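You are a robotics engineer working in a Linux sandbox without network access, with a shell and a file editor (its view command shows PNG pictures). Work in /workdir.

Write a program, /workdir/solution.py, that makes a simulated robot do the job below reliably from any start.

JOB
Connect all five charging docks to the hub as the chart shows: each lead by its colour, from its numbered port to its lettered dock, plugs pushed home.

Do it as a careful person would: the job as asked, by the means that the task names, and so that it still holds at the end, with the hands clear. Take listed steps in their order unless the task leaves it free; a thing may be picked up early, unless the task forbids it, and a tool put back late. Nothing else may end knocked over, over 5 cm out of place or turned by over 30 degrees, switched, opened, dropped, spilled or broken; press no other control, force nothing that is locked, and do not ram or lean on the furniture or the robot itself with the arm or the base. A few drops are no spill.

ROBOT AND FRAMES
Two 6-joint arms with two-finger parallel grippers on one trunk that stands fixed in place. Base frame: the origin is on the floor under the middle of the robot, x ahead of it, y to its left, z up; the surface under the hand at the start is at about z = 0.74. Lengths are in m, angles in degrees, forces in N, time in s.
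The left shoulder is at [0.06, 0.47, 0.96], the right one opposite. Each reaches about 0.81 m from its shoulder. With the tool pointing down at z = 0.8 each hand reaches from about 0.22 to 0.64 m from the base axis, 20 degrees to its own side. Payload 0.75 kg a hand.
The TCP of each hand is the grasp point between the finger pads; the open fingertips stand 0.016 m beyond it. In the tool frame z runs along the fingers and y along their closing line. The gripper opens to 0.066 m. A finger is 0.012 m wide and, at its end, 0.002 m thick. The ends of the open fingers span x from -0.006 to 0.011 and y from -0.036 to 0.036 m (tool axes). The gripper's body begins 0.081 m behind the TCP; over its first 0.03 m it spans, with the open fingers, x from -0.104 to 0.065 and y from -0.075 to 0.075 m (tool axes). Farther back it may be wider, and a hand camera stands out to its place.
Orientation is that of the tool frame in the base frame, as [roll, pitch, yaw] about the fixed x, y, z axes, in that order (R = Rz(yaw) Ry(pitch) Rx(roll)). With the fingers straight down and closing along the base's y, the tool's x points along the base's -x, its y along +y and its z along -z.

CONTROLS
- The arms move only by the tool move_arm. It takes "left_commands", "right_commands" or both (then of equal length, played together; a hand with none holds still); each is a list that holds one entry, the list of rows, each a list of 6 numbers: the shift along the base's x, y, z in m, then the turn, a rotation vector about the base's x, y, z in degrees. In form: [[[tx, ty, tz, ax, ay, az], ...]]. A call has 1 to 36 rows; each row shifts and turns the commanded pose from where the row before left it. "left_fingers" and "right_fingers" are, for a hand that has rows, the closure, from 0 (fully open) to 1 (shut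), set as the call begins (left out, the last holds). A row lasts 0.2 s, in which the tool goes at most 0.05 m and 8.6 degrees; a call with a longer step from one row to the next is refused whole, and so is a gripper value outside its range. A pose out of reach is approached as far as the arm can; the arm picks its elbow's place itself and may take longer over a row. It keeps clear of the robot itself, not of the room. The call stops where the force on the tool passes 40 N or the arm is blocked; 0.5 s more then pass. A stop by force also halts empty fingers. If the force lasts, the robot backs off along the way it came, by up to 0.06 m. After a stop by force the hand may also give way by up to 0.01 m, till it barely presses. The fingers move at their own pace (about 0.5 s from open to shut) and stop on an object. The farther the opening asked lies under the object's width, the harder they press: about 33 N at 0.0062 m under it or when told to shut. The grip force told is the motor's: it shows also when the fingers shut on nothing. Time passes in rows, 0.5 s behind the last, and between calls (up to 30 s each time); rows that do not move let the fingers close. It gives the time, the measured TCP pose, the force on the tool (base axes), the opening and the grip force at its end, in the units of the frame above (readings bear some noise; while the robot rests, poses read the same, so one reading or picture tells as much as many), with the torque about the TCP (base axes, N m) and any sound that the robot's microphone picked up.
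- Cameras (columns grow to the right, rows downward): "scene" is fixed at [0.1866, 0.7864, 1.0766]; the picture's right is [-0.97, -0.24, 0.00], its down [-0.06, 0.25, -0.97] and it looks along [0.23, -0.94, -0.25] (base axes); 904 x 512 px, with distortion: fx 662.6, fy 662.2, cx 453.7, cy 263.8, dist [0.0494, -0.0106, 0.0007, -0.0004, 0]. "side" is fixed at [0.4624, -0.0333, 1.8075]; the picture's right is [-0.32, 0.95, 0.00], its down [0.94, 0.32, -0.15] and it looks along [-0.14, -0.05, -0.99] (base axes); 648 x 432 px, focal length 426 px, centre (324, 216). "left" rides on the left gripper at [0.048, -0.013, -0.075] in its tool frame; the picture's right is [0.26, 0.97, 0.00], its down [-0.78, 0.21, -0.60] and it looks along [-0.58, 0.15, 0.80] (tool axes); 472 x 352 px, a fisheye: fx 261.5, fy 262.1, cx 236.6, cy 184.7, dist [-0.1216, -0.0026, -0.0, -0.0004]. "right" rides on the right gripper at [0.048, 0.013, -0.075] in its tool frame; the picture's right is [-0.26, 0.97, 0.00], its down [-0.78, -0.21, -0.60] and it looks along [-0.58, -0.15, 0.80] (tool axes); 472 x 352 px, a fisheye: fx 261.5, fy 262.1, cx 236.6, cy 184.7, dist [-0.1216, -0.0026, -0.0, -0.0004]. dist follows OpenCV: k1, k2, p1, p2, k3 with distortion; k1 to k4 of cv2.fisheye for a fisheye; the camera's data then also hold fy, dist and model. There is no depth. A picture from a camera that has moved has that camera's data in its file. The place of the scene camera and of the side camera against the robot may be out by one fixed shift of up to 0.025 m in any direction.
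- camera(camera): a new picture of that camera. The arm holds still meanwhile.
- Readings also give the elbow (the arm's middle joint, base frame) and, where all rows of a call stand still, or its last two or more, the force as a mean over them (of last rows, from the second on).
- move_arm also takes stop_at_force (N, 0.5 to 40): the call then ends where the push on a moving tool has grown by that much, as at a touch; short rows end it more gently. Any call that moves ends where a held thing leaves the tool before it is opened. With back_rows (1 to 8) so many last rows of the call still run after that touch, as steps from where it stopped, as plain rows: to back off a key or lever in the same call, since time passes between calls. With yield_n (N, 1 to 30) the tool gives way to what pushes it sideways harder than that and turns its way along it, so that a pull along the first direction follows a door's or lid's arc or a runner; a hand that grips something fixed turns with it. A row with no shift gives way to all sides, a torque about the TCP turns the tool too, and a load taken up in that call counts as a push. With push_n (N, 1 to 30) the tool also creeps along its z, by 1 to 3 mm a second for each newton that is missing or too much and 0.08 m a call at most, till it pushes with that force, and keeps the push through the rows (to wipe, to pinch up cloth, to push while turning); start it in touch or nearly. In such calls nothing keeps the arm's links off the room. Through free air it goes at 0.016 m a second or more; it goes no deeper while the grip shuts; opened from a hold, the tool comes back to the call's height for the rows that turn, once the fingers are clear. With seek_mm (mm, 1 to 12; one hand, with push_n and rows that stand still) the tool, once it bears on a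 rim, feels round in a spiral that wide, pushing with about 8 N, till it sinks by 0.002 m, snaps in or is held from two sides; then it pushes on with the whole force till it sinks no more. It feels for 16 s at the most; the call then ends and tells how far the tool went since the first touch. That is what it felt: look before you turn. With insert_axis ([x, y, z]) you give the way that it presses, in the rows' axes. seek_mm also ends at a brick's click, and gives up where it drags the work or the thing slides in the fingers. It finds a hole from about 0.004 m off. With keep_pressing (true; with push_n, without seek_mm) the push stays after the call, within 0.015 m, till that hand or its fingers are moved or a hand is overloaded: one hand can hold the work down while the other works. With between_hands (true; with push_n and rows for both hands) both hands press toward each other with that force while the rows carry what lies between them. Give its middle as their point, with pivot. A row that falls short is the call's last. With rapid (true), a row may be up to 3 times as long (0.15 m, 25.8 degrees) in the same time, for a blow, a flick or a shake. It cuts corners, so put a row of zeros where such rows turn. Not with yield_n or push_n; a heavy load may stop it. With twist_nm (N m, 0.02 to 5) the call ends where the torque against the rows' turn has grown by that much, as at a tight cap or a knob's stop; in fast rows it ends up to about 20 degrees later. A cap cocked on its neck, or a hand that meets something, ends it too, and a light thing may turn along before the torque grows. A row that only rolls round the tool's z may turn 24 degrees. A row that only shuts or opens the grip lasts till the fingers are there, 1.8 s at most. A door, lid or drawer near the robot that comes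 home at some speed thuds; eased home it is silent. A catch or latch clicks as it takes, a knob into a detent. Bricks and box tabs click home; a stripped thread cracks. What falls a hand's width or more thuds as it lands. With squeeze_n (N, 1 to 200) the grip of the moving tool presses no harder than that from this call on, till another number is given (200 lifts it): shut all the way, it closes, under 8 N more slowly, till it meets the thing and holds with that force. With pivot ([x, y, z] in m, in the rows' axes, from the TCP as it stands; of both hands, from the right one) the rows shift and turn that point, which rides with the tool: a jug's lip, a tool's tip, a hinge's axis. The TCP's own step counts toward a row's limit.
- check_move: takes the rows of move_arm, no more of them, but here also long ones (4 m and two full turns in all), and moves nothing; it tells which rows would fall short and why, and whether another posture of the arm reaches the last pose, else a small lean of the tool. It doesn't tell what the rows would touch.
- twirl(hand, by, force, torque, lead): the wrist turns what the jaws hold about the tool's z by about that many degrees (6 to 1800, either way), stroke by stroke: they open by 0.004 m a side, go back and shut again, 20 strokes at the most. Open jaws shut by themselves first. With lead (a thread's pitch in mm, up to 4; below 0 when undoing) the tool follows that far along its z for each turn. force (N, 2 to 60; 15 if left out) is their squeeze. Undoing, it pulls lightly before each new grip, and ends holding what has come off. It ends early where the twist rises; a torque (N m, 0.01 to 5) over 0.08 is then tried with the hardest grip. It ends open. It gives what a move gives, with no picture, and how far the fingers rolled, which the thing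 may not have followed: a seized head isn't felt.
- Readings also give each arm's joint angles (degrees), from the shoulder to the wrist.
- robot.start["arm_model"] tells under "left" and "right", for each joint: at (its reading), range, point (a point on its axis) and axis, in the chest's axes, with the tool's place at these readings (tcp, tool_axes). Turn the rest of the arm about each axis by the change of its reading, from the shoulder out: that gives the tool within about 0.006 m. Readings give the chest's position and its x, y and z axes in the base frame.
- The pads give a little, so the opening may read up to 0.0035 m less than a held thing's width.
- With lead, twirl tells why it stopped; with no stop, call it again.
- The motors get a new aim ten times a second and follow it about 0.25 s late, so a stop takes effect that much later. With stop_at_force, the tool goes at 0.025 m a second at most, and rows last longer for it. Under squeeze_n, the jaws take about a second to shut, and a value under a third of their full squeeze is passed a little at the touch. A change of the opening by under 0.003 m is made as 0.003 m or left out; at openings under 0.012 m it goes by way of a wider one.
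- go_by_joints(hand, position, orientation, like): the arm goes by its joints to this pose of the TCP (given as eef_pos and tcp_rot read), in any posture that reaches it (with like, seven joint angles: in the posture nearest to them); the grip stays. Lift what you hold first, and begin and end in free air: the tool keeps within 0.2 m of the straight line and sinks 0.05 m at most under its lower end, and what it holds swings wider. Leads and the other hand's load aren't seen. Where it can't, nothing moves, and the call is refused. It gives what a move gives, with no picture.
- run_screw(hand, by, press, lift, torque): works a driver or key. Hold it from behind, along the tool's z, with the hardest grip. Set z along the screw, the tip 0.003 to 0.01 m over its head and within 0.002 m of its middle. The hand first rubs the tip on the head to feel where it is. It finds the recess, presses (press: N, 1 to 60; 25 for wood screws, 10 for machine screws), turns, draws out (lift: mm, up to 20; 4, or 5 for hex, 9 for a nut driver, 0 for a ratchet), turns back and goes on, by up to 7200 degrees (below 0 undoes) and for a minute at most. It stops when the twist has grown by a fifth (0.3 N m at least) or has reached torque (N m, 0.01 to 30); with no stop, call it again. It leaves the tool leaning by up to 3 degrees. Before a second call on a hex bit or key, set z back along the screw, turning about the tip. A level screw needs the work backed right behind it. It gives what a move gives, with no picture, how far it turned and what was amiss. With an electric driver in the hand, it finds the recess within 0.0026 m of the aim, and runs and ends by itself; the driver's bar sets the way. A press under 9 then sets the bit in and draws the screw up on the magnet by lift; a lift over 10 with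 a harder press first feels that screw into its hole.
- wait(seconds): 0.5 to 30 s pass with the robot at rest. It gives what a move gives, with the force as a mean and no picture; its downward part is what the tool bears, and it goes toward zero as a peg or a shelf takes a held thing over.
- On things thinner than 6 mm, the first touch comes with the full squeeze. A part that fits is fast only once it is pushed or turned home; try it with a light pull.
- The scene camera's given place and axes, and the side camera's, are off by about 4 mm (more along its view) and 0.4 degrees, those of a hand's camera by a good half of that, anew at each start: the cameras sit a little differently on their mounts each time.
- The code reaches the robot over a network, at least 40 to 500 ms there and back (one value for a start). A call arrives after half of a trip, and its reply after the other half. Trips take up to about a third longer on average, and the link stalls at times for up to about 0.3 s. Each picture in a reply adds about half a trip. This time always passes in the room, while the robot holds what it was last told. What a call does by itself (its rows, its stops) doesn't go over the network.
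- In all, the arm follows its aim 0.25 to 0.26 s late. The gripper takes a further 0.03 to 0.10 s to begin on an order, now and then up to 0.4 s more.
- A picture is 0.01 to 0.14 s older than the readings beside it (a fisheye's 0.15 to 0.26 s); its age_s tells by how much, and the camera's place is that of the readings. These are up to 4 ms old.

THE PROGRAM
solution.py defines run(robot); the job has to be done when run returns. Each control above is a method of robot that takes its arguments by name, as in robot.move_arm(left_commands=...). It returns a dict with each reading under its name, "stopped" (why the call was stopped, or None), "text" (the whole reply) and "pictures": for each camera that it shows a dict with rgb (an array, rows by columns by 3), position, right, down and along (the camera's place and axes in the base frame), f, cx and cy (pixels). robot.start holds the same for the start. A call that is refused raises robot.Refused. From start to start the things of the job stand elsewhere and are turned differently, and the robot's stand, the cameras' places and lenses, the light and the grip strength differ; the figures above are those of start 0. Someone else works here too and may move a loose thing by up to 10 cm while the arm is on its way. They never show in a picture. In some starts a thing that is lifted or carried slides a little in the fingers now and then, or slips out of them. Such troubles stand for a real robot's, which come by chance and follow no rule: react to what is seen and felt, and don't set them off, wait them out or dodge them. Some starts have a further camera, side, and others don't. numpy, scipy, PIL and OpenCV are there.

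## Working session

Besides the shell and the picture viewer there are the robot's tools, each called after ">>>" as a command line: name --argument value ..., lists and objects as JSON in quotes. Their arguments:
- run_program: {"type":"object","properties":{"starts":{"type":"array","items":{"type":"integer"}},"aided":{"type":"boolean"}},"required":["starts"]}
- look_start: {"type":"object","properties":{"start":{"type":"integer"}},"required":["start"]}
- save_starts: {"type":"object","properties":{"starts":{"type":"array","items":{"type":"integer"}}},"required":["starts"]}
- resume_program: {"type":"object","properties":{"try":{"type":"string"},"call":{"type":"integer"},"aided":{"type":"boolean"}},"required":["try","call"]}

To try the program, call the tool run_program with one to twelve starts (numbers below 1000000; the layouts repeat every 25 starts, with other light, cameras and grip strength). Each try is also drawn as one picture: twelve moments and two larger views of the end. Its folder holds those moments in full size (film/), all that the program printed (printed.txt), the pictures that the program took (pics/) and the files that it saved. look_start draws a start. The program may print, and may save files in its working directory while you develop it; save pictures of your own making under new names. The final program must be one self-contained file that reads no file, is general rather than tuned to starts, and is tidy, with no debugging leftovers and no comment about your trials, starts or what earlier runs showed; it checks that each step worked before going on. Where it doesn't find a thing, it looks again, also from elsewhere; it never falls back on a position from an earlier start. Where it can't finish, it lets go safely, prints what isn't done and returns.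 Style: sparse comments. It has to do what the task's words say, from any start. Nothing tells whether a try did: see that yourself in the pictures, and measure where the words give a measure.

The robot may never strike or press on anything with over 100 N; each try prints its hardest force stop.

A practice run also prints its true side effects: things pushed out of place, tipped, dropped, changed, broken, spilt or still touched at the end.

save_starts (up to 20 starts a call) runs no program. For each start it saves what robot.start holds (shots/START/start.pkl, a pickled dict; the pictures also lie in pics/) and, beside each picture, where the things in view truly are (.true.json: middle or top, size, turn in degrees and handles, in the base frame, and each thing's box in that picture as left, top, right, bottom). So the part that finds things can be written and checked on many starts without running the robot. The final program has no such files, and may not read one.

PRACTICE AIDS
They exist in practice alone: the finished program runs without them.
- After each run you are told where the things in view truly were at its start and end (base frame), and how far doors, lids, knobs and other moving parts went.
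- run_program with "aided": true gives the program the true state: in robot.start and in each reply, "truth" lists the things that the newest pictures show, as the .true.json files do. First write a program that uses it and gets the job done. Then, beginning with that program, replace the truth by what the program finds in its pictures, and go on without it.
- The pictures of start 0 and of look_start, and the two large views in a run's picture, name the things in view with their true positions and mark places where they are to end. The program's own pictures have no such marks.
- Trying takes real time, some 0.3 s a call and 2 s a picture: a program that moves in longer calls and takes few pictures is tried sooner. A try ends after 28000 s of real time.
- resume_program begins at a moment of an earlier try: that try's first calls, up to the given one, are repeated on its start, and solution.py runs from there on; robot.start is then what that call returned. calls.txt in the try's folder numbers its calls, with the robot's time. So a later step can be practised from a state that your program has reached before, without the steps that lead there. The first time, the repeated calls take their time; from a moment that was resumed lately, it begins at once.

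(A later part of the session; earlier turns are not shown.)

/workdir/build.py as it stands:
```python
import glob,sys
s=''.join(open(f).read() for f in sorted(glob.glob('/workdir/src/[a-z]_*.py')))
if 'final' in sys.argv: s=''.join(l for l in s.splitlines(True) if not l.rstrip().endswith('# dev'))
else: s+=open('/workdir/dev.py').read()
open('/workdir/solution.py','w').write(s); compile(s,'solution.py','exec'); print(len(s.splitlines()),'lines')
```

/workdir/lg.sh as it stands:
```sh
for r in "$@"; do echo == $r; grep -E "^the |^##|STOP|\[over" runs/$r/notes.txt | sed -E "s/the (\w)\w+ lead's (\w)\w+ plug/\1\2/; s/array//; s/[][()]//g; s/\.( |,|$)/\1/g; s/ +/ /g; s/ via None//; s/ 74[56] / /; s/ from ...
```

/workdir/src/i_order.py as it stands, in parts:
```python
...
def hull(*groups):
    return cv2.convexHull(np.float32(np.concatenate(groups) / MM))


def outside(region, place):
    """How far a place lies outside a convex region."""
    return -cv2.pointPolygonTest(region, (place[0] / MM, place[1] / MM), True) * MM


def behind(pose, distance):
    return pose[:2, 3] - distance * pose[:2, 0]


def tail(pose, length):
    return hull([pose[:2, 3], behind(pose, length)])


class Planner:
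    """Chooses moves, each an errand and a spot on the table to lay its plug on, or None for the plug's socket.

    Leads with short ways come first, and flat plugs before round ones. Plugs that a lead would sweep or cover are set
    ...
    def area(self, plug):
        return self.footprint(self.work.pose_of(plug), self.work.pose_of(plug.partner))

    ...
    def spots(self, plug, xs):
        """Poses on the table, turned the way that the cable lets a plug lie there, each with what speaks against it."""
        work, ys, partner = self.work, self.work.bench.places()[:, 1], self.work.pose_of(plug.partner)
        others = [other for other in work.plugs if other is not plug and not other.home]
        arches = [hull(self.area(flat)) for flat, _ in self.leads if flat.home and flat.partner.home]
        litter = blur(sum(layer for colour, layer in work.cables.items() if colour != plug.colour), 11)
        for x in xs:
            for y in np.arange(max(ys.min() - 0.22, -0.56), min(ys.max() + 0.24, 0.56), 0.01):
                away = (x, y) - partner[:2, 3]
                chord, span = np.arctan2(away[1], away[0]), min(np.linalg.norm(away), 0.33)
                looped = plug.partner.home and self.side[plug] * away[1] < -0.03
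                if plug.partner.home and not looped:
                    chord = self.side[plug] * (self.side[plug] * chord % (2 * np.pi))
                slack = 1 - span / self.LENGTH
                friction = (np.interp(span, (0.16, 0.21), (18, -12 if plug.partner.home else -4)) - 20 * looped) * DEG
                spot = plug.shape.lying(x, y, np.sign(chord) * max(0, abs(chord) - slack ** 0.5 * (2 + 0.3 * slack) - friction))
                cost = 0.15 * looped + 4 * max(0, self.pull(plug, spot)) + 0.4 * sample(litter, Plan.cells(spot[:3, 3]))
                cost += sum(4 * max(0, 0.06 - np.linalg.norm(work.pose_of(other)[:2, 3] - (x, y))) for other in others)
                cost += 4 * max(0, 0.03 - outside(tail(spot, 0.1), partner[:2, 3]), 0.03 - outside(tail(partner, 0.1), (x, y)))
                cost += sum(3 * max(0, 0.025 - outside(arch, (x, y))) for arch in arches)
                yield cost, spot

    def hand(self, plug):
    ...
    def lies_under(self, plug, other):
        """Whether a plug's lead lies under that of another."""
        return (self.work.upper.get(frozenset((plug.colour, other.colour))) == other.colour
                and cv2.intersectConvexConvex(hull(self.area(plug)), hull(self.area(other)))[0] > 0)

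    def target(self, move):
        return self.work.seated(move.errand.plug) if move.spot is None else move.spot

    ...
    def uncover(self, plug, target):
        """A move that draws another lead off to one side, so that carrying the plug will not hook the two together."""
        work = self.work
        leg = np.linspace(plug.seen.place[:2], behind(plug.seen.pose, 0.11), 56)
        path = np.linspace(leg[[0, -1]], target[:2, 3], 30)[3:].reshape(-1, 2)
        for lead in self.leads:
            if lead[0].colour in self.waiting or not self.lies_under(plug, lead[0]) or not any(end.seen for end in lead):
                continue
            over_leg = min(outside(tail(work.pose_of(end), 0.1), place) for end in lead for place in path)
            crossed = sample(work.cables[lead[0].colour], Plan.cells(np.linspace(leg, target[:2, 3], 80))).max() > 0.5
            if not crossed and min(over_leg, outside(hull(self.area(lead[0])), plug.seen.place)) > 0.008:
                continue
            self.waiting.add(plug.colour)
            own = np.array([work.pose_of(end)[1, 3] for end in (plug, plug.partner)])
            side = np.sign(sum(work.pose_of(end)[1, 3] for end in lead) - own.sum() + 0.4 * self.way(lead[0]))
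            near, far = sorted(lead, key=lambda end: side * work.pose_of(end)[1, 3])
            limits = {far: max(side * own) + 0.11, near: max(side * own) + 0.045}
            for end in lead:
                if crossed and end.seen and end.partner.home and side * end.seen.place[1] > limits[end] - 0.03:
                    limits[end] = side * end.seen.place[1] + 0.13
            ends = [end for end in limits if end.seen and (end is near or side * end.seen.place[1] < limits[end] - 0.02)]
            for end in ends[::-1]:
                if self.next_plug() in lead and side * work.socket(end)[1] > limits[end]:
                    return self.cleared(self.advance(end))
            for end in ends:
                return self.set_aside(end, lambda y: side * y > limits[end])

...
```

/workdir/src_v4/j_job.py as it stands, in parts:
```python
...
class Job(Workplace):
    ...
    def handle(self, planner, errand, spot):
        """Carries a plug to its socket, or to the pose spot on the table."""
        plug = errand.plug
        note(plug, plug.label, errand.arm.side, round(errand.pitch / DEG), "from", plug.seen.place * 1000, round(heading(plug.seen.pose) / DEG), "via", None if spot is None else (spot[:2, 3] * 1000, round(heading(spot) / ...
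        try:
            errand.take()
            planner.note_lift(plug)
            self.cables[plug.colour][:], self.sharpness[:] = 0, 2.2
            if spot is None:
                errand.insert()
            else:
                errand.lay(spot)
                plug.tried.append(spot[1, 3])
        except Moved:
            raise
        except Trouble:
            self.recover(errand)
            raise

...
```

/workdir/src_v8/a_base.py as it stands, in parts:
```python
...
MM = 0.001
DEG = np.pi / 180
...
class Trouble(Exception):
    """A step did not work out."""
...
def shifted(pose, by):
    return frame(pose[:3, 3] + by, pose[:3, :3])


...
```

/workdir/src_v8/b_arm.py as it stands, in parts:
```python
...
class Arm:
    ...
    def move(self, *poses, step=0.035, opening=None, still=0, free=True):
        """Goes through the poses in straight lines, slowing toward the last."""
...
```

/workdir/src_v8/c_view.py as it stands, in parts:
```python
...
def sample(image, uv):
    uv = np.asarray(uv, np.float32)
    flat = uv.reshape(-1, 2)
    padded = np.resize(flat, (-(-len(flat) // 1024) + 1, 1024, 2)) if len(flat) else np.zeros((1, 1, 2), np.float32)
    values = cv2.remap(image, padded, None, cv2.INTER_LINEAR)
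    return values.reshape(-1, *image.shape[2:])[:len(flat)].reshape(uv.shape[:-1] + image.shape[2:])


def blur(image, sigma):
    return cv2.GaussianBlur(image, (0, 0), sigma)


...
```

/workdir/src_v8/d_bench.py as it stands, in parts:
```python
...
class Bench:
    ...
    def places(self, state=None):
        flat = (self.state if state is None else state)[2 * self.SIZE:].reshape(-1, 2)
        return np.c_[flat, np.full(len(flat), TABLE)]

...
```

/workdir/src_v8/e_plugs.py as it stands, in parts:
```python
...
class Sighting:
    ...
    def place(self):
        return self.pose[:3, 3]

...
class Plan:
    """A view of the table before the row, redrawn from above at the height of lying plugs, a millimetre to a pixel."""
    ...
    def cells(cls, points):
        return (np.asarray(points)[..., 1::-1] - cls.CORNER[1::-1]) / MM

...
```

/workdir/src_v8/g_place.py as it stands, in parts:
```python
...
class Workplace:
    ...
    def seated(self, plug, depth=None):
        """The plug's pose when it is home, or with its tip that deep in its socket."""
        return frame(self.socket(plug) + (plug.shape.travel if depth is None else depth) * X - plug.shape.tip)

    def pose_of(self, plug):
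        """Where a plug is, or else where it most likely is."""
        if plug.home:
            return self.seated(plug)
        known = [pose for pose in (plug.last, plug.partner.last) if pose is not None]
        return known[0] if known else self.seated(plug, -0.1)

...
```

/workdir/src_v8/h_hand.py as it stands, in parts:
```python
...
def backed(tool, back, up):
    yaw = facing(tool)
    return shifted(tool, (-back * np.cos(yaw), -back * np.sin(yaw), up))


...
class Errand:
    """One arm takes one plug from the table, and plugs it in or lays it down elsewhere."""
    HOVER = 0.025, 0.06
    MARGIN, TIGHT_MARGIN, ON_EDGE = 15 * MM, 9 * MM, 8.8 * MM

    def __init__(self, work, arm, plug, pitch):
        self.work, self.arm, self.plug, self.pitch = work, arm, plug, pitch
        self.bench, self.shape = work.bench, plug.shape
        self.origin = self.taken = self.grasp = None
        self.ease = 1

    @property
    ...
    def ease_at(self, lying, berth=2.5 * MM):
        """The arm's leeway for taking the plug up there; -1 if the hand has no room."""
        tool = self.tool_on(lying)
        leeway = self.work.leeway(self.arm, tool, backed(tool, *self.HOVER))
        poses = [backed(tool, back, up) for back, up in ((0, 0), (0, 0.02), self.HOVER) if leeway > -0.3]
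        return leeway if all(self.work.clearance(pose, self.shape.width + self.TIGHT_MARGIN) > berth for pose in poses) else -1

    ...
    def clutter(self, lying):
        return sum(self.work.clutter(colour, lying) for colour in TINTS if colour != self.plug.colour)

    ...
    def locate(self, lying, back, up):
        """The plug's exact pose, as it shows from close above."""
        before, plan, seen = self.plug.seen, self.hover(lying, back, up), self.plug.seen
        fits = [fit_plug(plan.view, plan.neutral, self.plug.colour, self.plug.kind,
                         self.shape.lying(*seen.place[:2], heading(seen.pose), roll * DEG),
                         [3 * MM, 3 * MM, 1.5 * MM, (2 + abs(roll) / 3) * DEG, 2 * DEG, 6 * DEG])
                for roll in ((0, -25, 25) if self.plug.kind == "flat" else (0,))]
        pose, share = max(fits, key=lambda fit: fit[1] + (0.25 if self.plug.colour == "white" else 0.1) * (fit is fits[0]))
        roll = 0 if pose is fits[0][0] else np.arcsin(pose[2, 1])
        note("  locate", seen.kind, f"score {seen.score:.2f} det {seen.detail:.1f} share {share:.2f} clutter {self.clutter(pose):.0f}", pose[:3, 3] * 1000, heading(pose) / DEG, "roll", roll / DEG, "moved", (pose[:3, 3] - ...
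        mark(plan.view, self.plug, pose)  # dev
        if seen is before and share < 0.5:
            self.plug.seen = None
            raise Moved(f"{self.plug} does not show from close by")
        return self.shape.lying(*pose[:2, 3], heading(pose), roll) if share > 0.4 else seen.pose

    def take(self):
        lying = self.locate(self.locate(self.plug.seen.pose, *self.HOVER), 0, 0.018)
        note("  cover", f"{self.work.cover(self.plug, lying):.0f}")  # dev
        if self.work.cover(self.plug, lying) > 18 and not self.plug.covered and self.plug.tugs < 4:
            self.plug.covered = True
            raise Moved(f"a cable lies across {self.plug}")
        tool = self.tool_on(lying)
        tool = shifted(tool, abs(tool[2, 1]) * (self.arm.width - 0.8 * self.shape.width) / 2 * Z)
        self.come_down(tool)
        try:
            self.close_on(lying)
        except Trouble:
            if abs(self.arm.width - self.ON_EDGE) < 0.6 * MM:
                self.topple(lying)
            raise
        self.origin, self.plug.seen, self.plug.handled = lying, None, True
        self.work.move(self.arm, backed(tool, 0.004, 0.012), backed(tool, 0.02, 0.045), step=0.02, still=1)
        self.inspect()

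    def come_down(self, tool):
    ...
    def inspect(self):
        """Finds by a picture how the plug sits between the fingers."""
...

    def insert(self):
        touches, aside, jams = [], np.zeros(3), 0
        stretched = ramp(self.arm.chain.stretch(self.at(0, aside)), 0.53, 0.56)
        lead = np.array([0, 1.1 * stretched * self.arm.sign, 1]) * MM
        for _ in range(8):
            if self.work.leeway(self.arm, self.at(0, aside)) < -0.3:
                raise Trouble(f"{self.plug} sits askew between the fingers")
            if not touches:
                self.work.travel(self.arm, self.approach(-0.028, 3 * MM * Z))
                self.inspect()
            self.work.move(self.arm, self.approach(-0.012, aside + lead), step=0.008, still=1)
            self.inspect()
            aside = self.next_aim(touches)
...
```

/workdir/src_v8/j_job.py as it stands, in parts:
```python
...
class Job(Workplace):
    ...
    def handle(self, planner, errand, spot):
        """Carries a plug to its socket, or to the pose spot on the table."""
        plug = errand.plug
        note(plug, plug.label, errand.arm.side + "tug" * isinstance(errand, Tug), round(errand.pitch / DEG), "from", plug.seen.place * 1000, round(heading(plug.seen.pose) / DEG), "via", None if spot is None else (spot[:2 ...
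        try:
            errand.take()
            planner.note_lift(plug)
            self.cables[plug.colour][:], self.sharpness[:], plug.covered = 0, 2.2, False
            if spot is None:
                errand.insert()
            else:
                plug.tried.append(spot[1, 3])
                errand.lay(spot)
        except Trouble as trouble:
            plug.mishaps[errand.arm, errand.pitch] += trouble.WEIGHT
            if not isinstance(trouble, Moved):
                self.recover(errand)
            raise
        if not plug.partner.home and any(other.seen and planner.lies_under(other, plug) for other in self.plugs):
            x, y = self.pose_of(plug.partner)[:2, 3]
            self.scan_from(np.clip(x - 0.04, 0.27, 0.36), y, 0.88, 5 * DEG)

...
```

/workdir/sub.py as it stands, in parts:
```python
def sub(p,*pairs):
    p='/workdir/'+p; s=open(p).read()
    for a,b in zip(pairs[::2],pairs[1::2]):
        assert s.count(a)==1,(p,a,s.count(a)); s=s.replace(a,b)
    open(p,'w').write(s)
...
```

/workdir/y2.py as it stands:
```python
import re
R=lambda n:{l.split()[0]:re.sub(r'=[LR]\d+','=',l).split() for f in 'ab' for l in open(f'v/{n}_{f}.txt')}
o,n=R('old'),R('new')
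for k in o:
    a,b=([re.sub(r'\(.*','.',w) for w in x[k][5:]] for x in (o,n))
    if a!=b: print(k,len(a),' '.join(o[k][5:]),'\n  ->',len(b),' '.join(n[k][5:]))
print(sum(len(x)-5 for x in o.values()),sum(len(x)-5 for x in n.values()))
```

View /workdir/v/b.png

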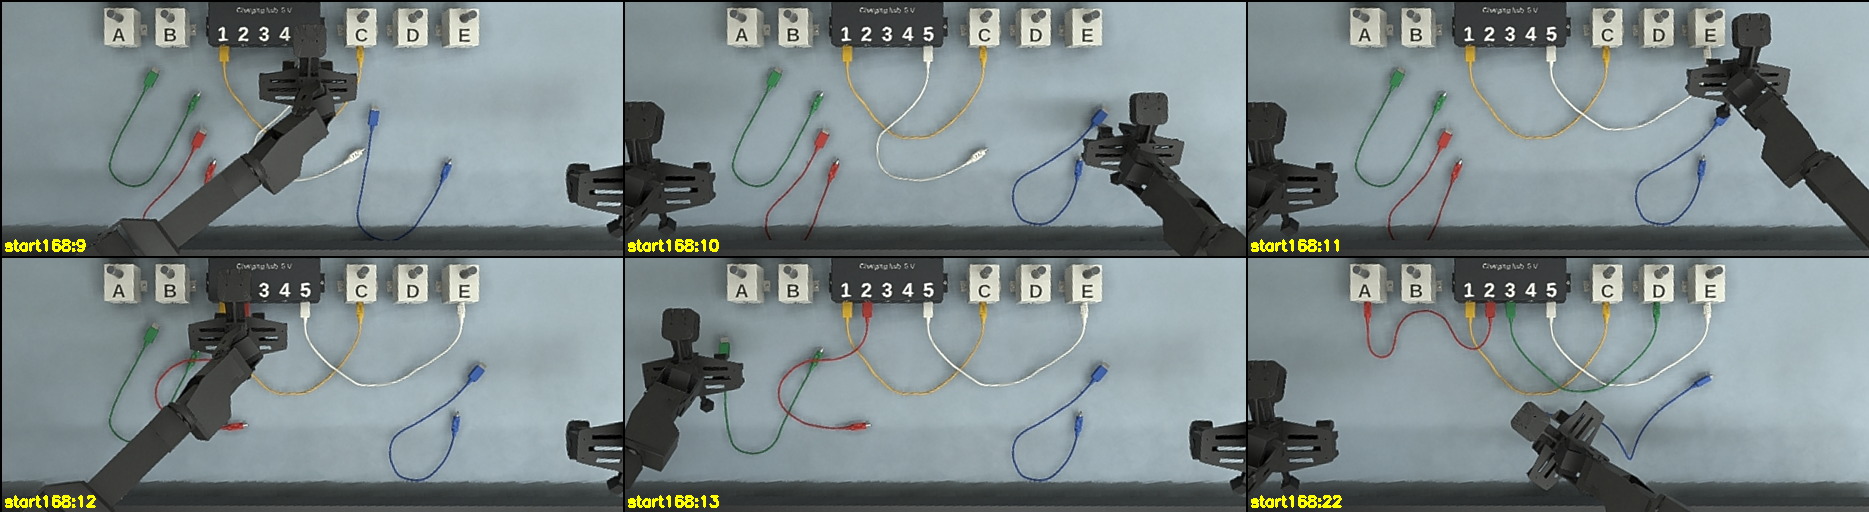

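```bash
cd /workdir; grep -h "locate" runs/02[3-9]_*/notes.txt runs/03*/notes.txt | sed 's/.*roll \([-0-9.]*\) .*/\1/' | awk '$1!=0{printf "%d ", $1}'; echo; python3 - <<'EOF'
from sub import *
sub('src/h_hand.py',
"""        self.origin = self.taken = self.grasp = None
        self.ease = 1
""","""        self.origin = self.taken = self.grasp = None
        self.ease, self.propped = 1, False
""",
"""        roll = 0 if pose is fits[0][0] else np.arcsin(pose[2, 1])
""","""        roll = 0 if pose is fits[0][0] or abs(pose[2, 1]) > np.sin(self.MOST_ROLL) else np.arcsin(pose[2, 1])
        self.propped = share > 0.4 and pose[2, 3] - seen.place[2] > 4 * MM
""",
"""    HOVER = 0.025, 0.06
""","""    HOVER, MOST_ROLL = (0.025, 0.06), 40 * DEG
""",
"""        self.origin, self.plug.seen, self.plug.handled = lying, None, True
        self.work.move(self.arm, backed(tool, 0.004, 0.012), backed(tool, 0.02, 0.045), step=0.02, still=1)
        self.inspect()
""","""        self.origin, self.plug.seen, self.plug.handled = self.bare_spot(lying) if self.propped else lying, None, True
        self.work.move(self.arm, backed(tool, 0.004, 0.012), backed(tool, 0.02, 0.045), step=0.02, still=1)
        self.inspect()

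    def bare_spot(self, lying):
        \"\"\"The nearest pose that is clear of the other leads.\"\"\"
        shifts = sorted(np.mgrid[-60:1:20, -60:61:20, :1].reshape(3, -1).T * MM, key=np.linalg.norm)[1:]
        spots = (shifted(lying, shift) for shift in shifts)
        return next((spot for spot in spots if self.clutter(spot) < 10 and self.ease_at(spot) > 0.1), lying)
""",
"""    def insert(self):
        touches, aside, jams = [], np.zeros(3), 0
""","""    def insert(self):
        if self.propped:
            raise Trouble(f"{self.plug} lay on a cable and needs a better grip")
        touches, aside, jams = [], np.zeros(3), 0
""")
sub('src/i_order.py',
"""def tail(pose, length):
    return hull([pose[:2, 3], behind(pose, length)])
""","""def tail(pose, length):
    return hull([pose[:2, 3], behind(pose, length)])


def leg_of(pose):
    return np.linspace(pose[:2, 3], behind(pose, 0.11), 56)
""",
"""        return (self.work.upper.get(frozenset((plug.colour, other.colour))) == other.colour
                and cv2.intersectConvexConvex(hull(self.area(plug)), hull(self.area(other)))[0] > 0)
""","""        return self.work.upper.get(frozenset((plug.colour, other.colour))) == other.colour and (
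            cv2.intersectConvexConvex(hull(self.area(plug)), hull(self.area(other)))[0] > 0
            or not plug.home and self.runs_over(other, leg_of(self.work.pose_of(plug))))

    def runs_over(self, plug, places):
        \"\"\"Whether a plug's lead was seen on any of these places.\"\"\"
        return sample(self.work.cables[plug.colour], Plan.cells(places)).max() > 0.5
""",
"""        work = self.work
        leg = np.linspace(plug.seen.place[:2], behind(plug.seen.pose, 0.11), 56)
""","""        work, leg = self.work, leg_of(plug.seen.pose)
""",
"""            crossed = sample(work.cables[lead[0].colour], Plan.cells(np.linspace(leg, target[:2, 3], 80))).max() > 0.5
""","""            crossed = self.runs_over(lead[0], np.linspace(leg, target[:2, 3], 80))
""",
"""        litter = blur(sum(""","""        slopes = [tail(work.seated(other), 0.09) for other in work.plugs if other.home and other.colour != plug.colour]
        litter = blur(sum(""",
"""                cost += sum(3 * max(0, 0.025 - outside(arch, (x, y))) for arch in arches)
""","""                cost += sum(3 * max(0, 0.025 - outside(arch, (x, y))) for arch in arches)
                cost += sum(8 * max(0, 0.025 - outside(slope, (x, y))) for slope in slopes)
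""")
sub('src/j_job.py',
"""            self.cables[plug.colour][:], self.sharpness[:], plug.covered = 0, 2.2, False
""","""            self.cables[plug.colour][:], self.sharpness[:] = 0, 2.2
            for other in self.plugs:
                other.covered = False
""")
EOF
grep -n "class Sighting" -A22 src/e_plugs.py; cat pl.sh; grep -n "def lying" -A4 src/e_plugs.py
```

```text
4 76 77 
50:class Sighting:
51-    """A plug seen on the table; flatness is the evidence that it is flat rather than round."""
52-
53-    def __init__(self, colour, pose, score, detail, flatness):
54-        self.colour, self.pose, self.score, self.detail, self.flatness = colour, pose, score, detail, flatness
55-
56-    @property
57-    def kind(self):
58-        return "flat" if self.flatness > 0 else "round"
59-
60-    @property
61-    def place(self):
62-        return self.pose[:3, 3]
63-
64-    @property
65-    def trust(self):
66-        return (self.score - 0.45) * min(self.detail, 5)
67-
68-
69-class Plan:
70-    """A view of the table before the row, redrawn from above at the height of lying plugs, a millimetre to a pixel."""
71-    CORNER = np.array([0.15, -0.62, TABLE + 5.5 * MM])
72-    GRID = np.moveaxis(np.mgrid[:450, :1240, :1][..., 0], 0, -1) * MM + CORNER
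(python3 p1.py 0 1 2 3 4 5 6 7 8 9 10 11 12 2>&1 | grep -v '^[lr]' > v/new_a.txt) & (sleep 3; python3 p1.py 13 14 15 16 17 18 19 20 21 22 23 24 2>&1 | grep -v '^[lr]' > v/new_b.txt); wait; python3 y2.py
26:    def lying(self, x, y, yaw, roll=0.0):
27-        return frame((x, y, TABLE + self.lift + 0.4 * self.width * abs(np.sin(roll))), rot(yaw * Z) @ rot(roll * X))
28-
29-
30-ROUNDING = 1.5 * unit(np.array([step for step in np.ndindex(3, 3, 3) if step != (1, 1, 1)]) - 1.0)
```

```bash
cd /workdir; cp v/new_a.txt v/old_a.txt; cp v/new_b.txt v/old_b.txt; timeout 550 bash pl.sh > /dev/null 2>&1; for k in a b; do diff v/old_$k.txt v/new_$k.txt | cut -c1-420; done; wc -l v/new_?.txt
```

```text
1,3c1,3
< 0 o -0.05 21 12s rr(40,6,0) yf=L28 wf(28,-20,23) yr=R22 wf=R15 bf(30,-38,19) wr=R15 rf(32,-2,-8) rf=R34 gr(44,24,0) rr=L22 bf(32,-14,42) br(32,-20,0) bf=R15 br(32,-12,-70) br=L28 gr(32,-2,-47) gf(32,4,0) gr(32,-25,-27) gf=R22 gr=R22
< 1 o -0.05 21 9s rr(44,9,0) yf=L34 wf(44,-27,0) yr=R22 wf=R22 bf(44,-44,0) wr=R15 rf(32,-2,-23) rf=R34 gr(30,20,-49) rr=L22 gr(32,-4,-50) gf(32,2,0) gr(32,-28,-30) gf=R22 gr=R22 bf(32,-17,57) br(32,-24,0) bf=R15 br(32,-12,-70) br=L28
< 2 o 0 17 8s rr(36,11,-37) yf=L34 yr=R22 wf=R22 bf(40,-40,27) wr=R22 rf=L28 gr(30,23,-23) rr=L22 gr(32,0,-44) gf=L40 gr=R8 bf(32,-15,61) br(32,-21,0) bf=R22 br(32,-7,-70) br=L22
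---
> 0 o -0.05 21 13s rr(40,6,0) yf=L28 wf(28,-20,23) yr=R22 wf=R15 bf(30,-38,19) wr=R15 rf(32,-2,-8) rf=R34 gr(44,24,0) rr=L22 bf(32,-14,42) br(32,-20,0) bf=R15 br(32,-12,-70) br=L28 gr(32,-2,-47) gf(32,4,0) gr(32,-25,-27) gf=R22 gr=R22
> 1 o -0.05 21 10s rr(44,9,0) yf=L34 wf(44,-27,0) yr=R22 wf=R22 bf(44,-44,0) wr=R15 rf(32,-2,-23) rf=R34 gr(30,20,-49) rr=L22 gr(32,-4,-50) gf(32,2,0) gr(32,-28,-30) gf=R22 gr=R22 bf(32,-17,57) br(32,-24,0) bf=R15 br(32,-12,-70) br=L28
> 2 o 0 17 9s rr(36,11,-37) yf=L34 yr=R22 wf=R22 bf(40,-40,27) wr=R22 rf=L28 gr(30,23,-23) rr=L22 gr(32,0,-44) gf=L40 gr=R8 bf(32,-15,61) br(32,-21,0) bf=R22 br(32,-7,-70) br=L22
5,10c5,10
< 4 o 0 19 8s rr(32,9,-43) yf=L22 wf(36,-22,29) yr=R22 wf=R15 bf(32,-36,0) wr=R22 rf=L28 gf(44,29,0) gr(28,14,-56) rr=L22 gf(32,20,0) gr(32,-8,-25) gf=L40 gr=R22 bf(32,-7,46) br(32,-13,0) bf=R22 br=L28
< 5 o 0 21 9s rr(32,9,-21) yf=L22 wf(30,-21,54) yr=R22 wf=R8 br(30,-33,-4) wr(32,-17,-70) bf(30,-25,0) wr=R22 rf=L28 gr(44,29,-11) rr=L22 bf(32,-4,24) bf=R22 br(32,-7,-70) br=L22 gr(32,9,-70) gf(32,21,0) gr(32,-8,-27) gf=L40 gr=R22
< 6 o 0 22 13s wf(28,3,37) rr(44,10,0) yf(35,7,20) wr(40,-22,0) wf(28,-19,42) yf=L22 yr=R22 wf=R15 bf(32,-39,39) wr=R22 rf=L28 gr(40,29,-0) rr=L22 bf(32,-7,53) br(32,-13,0) bf=R22 br=L34 gr(32,7,-51) gf(32,13,0) gr(32,-10,-12) gf=L40 gr=R22
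< 7 o 0 20 11s rf(44,21,0) rr(44,15,0) yf=L22 wr(44,-22,0) wf(30,-16,39) yr=R22 wf=R15 bf(44,-39,0) wr=R22 rf=L28 gf(44,29,0) gr(30,25,-44) rr=L22 gr(32,-1,-59) gf=L40 gr=R8 bf(32,-8,54) br(32,-14,0) bf=R22 br=L34
< 8 o 0 22 12s rf(40,11,0) wf(36,-22,7) yr=R22 yf(44,-10,4) rr(28,1,-23) yf(32,6,70) yf=L22 wf=R22 bf(32,-38,56) wr=R22 rf=L28 gr(44,29,-6) rr=L22 bf(32,-12,63) br(32,-18,0) bf=R22 br=L46 gr(32,7,-64) gf(32,13,0) gr(32,-10,-12) gf=L40 gr=R22
< 9 o -0.1 24 13s rf(40,0,0) wf(30,-28,35) yr=R22 yf(44,-21,7) wf(30,-30,42) rr(30,-5,-26) yf=R28 wf=R8 bf(32,-46,46) wr=R15 gf(44,29,16) gr(44,21,0) rf=R22 rr=L22 gr(32,-2,-60) gf(32,4,0) gr(32,-25,-27) gf=R22 gr=R22 bf(32,-22,53) br(32,-28,0) bf=R8 br(32,-14,-70) br=L34
---
> 4 o 0 19 9s rr(32,9,-43) yf=L22 wf(36,-22,29) yr=R22 wf=R15 bf(32,-36,0) wr=R22 rf=L28 gf(44,29,0) gr(28,14,-56) rr=L22 gf(32,20,0) gr(32,-8,-25) gf=L40 gr=R22 bf(32,-7,46) br(32,-13,0) bf=R22 br=L28
> 5 o 0 21 10s rr(32,9,-21) yf=L22 wf(30,-21,54) yr=R22 wf=R8 br(30,-33,-4) wr(32,-17,-70) bf(30,-25,0) wr=R22 rf=L28 gr(44,29,-11) rr=L22 bf(32,-4,24) bf=R22 br(32,-7,-70) br=L22 gr(32,9,-70) gf(32,21,0) gr(32,-8,-27) gf=L40 gr=R22
> 6 o 0 22 14s wf(28,3,37) rr(44,10,0) yf(35,7,20) wr(40,-22,0) wf(28,-19,42) yf=L22 yr=R22 wf=R15 bf(32,-39,39) wr=R22 rf=L28 gr(40,29,-0) rr=L22 bf(32,-7,53) br(32,-13,0) bf=R22 br=L34 gr(32,7,-51) gf(32,13,0) gr(32,-10,-12) gf=L40 gr=R22
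> 7 o 0 20 12s rf(44,21,0) rr(44,15,0) yf=L22 wr(44,-22,0) wf(30,-16,39) yr=R22 wf=R15 bf(44,-39,0) wr=R22 rf=L28 gf(44,29,0) gr(30,25,-44) rr=L22 gr(32,-1,-59) gf=L40 gr=R8 bf(32,-8,54) br(32,-14,0) bf=R22 br=L34
> 8 o 0 22 13s rf(40,11,0) wf(36,-22,7) yr=R22 yf(44,-10,4) rr(28,1,-23) yf(32,6,70) yf=L22 wf=R22 bf(32,-38,56) wr=R22 rf=L28 gr(44,29,-6) rr=L22 bf(32,-12,63) br(32,-18,0) bf=R22 br=L46 gr(32,7,-64) gf(32,13,0) gr(32,-10,-12) gf=L40 gr=R22
> 9 o -0.1 24 15s rf(40,0,0) wf(30,-28,35) yr=R22 yf(44,-21,7) wf(30,-30,42) rr(30,-5,-26) yf=R28 wf=R8 bf(32,-46,46) wr=R15 gf(44,29,16) gr(44,21,0) rf=R22 rr=L22 gr(32,-2,-60) gf(32,4,0) gr(32,-25,-27) gf=R22 gr=R22 bf(32,-22,53) br(32,-28,0) bf=R8 br(32,-14,-70) br=L34
12,13c12,13
< 11 o 0 23 10s rr(44,11,0) yf=L22 wf(30,-16,68) yr=R22 wf=R15 br(32,-35,0) wr(40,-17,-20) bf(28,-27,0) HOOKy wr=R22 gf(44,43,13) gr(44,36,0) rf=L28 rr=L22 bf(32,-6,27) br(32,-12,0) bf=R22 br=L28 gr(32,12,-60) gf(32,18,0) gr(32,-11,-27) gf=L40 gr=R22
< 12 o 0.1 19 7s wf=L34 bf(36,-29,0) wr=R22 rr(30,20,-22) yf=L22 yr(32,-7,-70) yr=R22 rf=L22 gr(40,40,-2) rr=L22 gr(32,18,-56) gf(32,24,0) gr(32,-6,-30) gf=L22 gr=R22 bf(32,-1,54) br(32,-7,0) bf=L22 br=L22
---
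> 11 o 0 23 11s rr(44,11,0) yf=L22 wf(30,-16,68) yr=R22 wf=R15 br(32,-35,0) wr(32,-16,-70) bf(30,-25,0) wr=R22 gf(44,43,13) gr(44,36,0) rf=L28 rr=L22 br(32,-31,0) bf(32,-4,22) bf=R22 br(32,-7,-70) br=L22 gr(32,12,-60) gf(32,18,0) gr(32,-9,-22) gf=L40 gr=R22
> 12 o 0.1 19 9s wf=L34 bf(36,-29,0) wr=R22 rr(30,20,-22) yf=L22 yr(32,-7,-70) yr=R22 rf=L22 gr(40,40,-2) rr=L8 gr(32,18,-56) gf(32,24,0) gr(32,-5,-27) gf=L22 gr=R22 bf(32,-1,54) br(32,-7,0) bf=L22 br=L22
1,4c1,4
< 13 o 0 21 12s wf(36,-23,28) yf(32,6,50) rr(30,12,-55) yf=L22 yr=R22 wf=R15 bf(40,-40,0) wr=R22 gf(40,37,25) rf=L22 gr(28,20,-41) rr=L22 gf(32,26,0) gr(32,-3,-27) gf=L40 gr=R15 bf(32,-17,52) br(32,-23,0) bf=R34 br(32,-7,-70) br=L22
< 14 o 0 22 10s rr(30,8,-15) yf=L28 wf(40,-22,0) yr=R22 wf=R22 wr(32,-13,-70) bf(32,-31,0) wr=R22 gf(44,40,0) gr(44,33,0) rf=L28 rr(32,-1,-70) rr=L22 gr(32,10,-59) gf(32,16,0) gr(32,-13,-27) gf=L40 gr=R22 bf(32,-5,49) br(32,-11,0) bf=R22 br=L22
< 15 o 0 19 10s rr(40,10,0) yf=L22 wf(32,-22,39) yr=R22 wf=R8 bf(44,-40,0) wr=R22 gf(44,31,16) rf=L28 gr(30,23,-35) rr=L22 gr(32,-1,-60) gf=L40 gr=R8 bf(32,-15,46) br(32,-21,0) bf=R22 br(32,-7,-70) br=L22
< 16 o -0.05 22 10s yf(32,3,44) rr(40,6,-34) yf=L34 wf(36,-27,0) yr=R22 wf=R22 bf(40,-45,0) wr=R15 rf(32,-2,-8) rf=R34 rr=L22 bf(32,-22,52) br(32,-28,0) bf=R8 br(32,-12,-70) br=L28 gr(32,5,-70) gf(32,12,0) gr(30,-11,-18) gf(32,-5,0) gf=R22 gr=R22
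---
> 13 o 0 21 13s wf(36,-23,28) yf(32,6,50) rr(30,12,-55) yf=L22 yr=R22 wf=R15 bf(40,-40,0) wr=R22 gf(40,37,25) rf=L22 gr(28,20,-41) rr=L22 gf(32,26,0) gr(32,-3,-27) gf=L40 gr=R15 bf(32,-17,52) br(32,-23,0) bf=R34 br(32,-7,-70) br=L22
> 14 o 0 22 11s rr(30,8,-15) yf=L28 wf(40,-22,0) yr=R22 wf=R22 wr(32,-13,-70) bf(32,-31,0) wr=R22 gf(44,40,0) gr(44,33,0) rf=L28 rr(32,-1,-70) rr=L22 gr(32,10,-59) gf(32,16,0) gr(32,-13,-27) gf=L40 gr=R22 bf(32,-5,49) br(32,-11,0) bf=R22 br=L22
> 15 o 0 19 11s rr(40,10,0) yf=L22 wf(32,-22,39) yr=R22 wf=R8 bf(44,-40,0) wr=R22 gf(44,31,16) rf=L28 gr(30,23,-35) rr=L22 gr(32,-1,-60) gf=L40 gr=R8 bf(32,-15,46) br(32,-21,0) bf=R22 br(32,-7,-70) br=L22
> 16 o -0.05 22 12s yf(32,3,44) rr(40,6,-34) yf=L34 wf(36,-27,0) yr=R22 wf=R22 bf(40,-45,0) wr=R15 rf(32,-2,-8) rf=R34 rr=L22 bf(32,-22,52) br(32,-28,0) bf=R8 br(32,-12,-70) br=L28 gr(32,5,-70) gf(32,12,0) gr(30,-11,-18) gf(32,-5,0) gf=R22 gr=R22
6,12c6,12
< 18 o 0.1 23 10s rf(36,21,41) rr(30,20,-33) yf=L22 yr=R34 wf(32,3,52) wr(32,-5,0) wf=L28 br(32,-23,-1) bf(28,-20,3) wr=R22 rf=L22 gf(44,40,0) gr(28,29,-52) rr=L15 gf(32,35,0) gr(30,3,-41) gf=L22 gr(32,-15,-70) gr=R22 bf(32,6,27) br(32,-0,0) bf=L22 br=L22
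< 19 o 0 19 8s rr(44,11,0) yf=L22 bf(30,-33,-22) wf(40,-21,24) yr=R22 wf=R15 br(32,-39,0) wr=R22 rf=L28 rr=L22 bf(32,-9,30) br(32,-15,0) bf=R22 br=L40 gr(32,1,-55) gf(32,7,0) gr(32,-23,-30) gf=R34 gr=R22
< 20 o 0.05 19 9s rr(44,17,0) yf=L22 yr=R22 bf(28,-26,32) wf=R28 br(40,-34,0) wr=R22 rf=L22 gr(36,35,-11) rr=L22 bf(32,-4,48) br(32,-10,0) bf=R40 br=L22 gr(32,10,-48) gf(32,16,0) gr(32,-13,-27) gf=L22 gr=R22
< 21 o 0 20 9s yf(32,8,47) rr(40,12,-31) yf=L22 wf(40,-22,17) yr=R22 wf=R15 bf(32,-36,38) wr=R22 rf=L28 rr=L22 bf(32,-8,60) br(32,-14,0) bf=R22 br=L34 gf(32,34,38) gr(32,1,-39) gf(32,7,0) gr(32,-23,-30) gf=R34 gr=R22
< 22 o 0 21 10s rr(36,11,-3) yf=L22 wf(36,-22,15) yr=R22 wf=R15 bf(32,-35,6) wr=R22 gf(36,41,0) rf=L22 gr(40,34,0) rr=L22 gr(32,13,-33) gf(32,19,0) gr(32,-10,-27) gf=L40 gr=R22 bf(32,-15,38) br(32,-21,0) bf=R22 br(32,-7,-70) br=L22
< 23 o -0.05 21 9s yf(32,2,33) rr(40,5,-18) yf=L34 yr=R22 br(40,-45,0) bf(28,-24,44) wf=R15 wr=R15 rf(32,-2,-11) rf=R34 rr=L22 br(32,-30,0) bf=R8 br(32,-12,-70) br=L28 gr(32,6,-61) gf(32,13,0) gr(32,-10,-12) gf(32,-4,0) gf=R22 gr=R22
< 24 o 0 23 11s rr(32,10,-33) yf=L28 wf(30,-16,26) yr=R22 bf(44,-40,0) wf=R15 br(32,-35,34) wr=R22 gf(44,40,22) gr(44,29,0) rf=L28 rr=L22 br(32,-10,59) bf(32,-16,0) br(32,13,27) bf=R22 br=L22 gf(32,35,31) gr(32,2,-39) gf(32,8,0) gr(32,-21,-27) gf=R34 gr=R22
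---
> 18 o 0.1 23 11s rf(36,21,41) rr(30,20,-33) yf=L22 yr=R34 wf(32,3,52) wr(32,-5,0) wf=L28 br(32,-23,-1) bf(28,-20,3) wr=R22 rf=L22 gf(44,40,0) gr(28,29,-52) rr=L15 gf(32,35,0) gr(30,3,-41) gf=L22 gr(32,-15,-70) gr=R22 bf(32,6,27) br(32,-0,0) bf=L22 br=L22
> 19 o 0 19 9s rr(44,11,0) yf=L22 bf(30,-33,-22) wf(40,-21,24) yr=R22 wf=R15 br(32,-39,0) wr=R22 rf=L28 rr=L22 bf(32,-9,30) br(32,-15,0) bf=R22 br=L40 gr(32,1,-55) gf(32,7,0) gr(32,-23,-30) gf=R34 gr=R22
> 20 o 0.05 19 10s rr(44,17,0) yf=L22 yr=R22 bf(28,-26,32) wf=R28 br(40,-34,0) wr=R22 rf=L22 gr(36,35,-11) rr=L22 bf(32,-4,48) br(32,-10,0) bf=R40 br=L22 gr(32,10,-48) gf(32,16,0) gr(32,-13,-27) gf=L22 gr=R22
> 21 o 0 20 10s yf(32,8,47) rr(40,12,-31) yf=L22 wf(40,-22,17) yr=R22 wf=R15 bf(32,-36,38) wr=R22 rf=L28 rr=L22 bf(32,-8,60) br(32,-14,0) bf=R22 br=L34 gf(32,34,38) gr(32,1,-39) gf(32,7,0) gr(32,-23,-30) gf=R34 gr=R22
> 22 o 0 21 12s rr(36,11,-3) yf=L22 wf(36,-22,15) yr=R22 wf=R15 bf(32,-35,6) wr=R22 gf(36,41,0) rf=L22 gr(40,34,0) rr=L22 gr(32,13,-33) gf(32,19,0) gr(32,-10,-27) gf=L40 gr=R22 bf(32,-15,38) br(32,-21,0) bf=R22 br(32,-7,-70) br=L22
> 23 o -0.05 21 10s yf(32,2,33) rr(40,5,-18) yf=L34 yr=R22 br(40,-45,0) bf(28,-24,44) wf=R15 wr=R15 rf(32,-2,-11) rf=R34 rr=L22 br(32,-30,0) bf=R8 br(32,-12,-70) br=L28 gr(32,6,-61) gf(32,13,0) gr(32,-10,-12) gf(32,-4,0) gf=R22 gr=R22
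> 24 o 0 22 13s gr(44,29,0) rr(32,10,-33) yf=L28 wf(30,-16,26) yr=R22 bf(44,-40,0) wf=R22 br(32,-35,34) wr=R22 gr(44,35,0) gf(44,29,0) rf=L28 rr=L22 br(32,-11,57) bf(32,-17,0) br(32,12,27) bf=R22 br=L22 gf(32,7,-55) gr(32,13,0) gf=L40 gr=R34
  13 v/new_a.txt
  12 v/new_b.txt
  25 total
```

```bash
cd /workdir; bash lg.sh 032_start174 | cut -c1-70 | head -6; sed -i 's/; python3 y2.py/; sed -i "s# [0-9]*s # #" v\/new_?.txt/' pl.sh; sed -i 's# [0-9]*s # #' v/new_?.txt; python3 build.py
```

```text
== 032_start174

rr A L15 373 36 -16 via 275.4, 70 , -35 @0
yf 1 L28 439 -26 -16 @1
wf 5 R22 389 -155 13 via 295.4, -160 , 21 @2
yr C R22 421 -115 -31 @3
2300 lines
```

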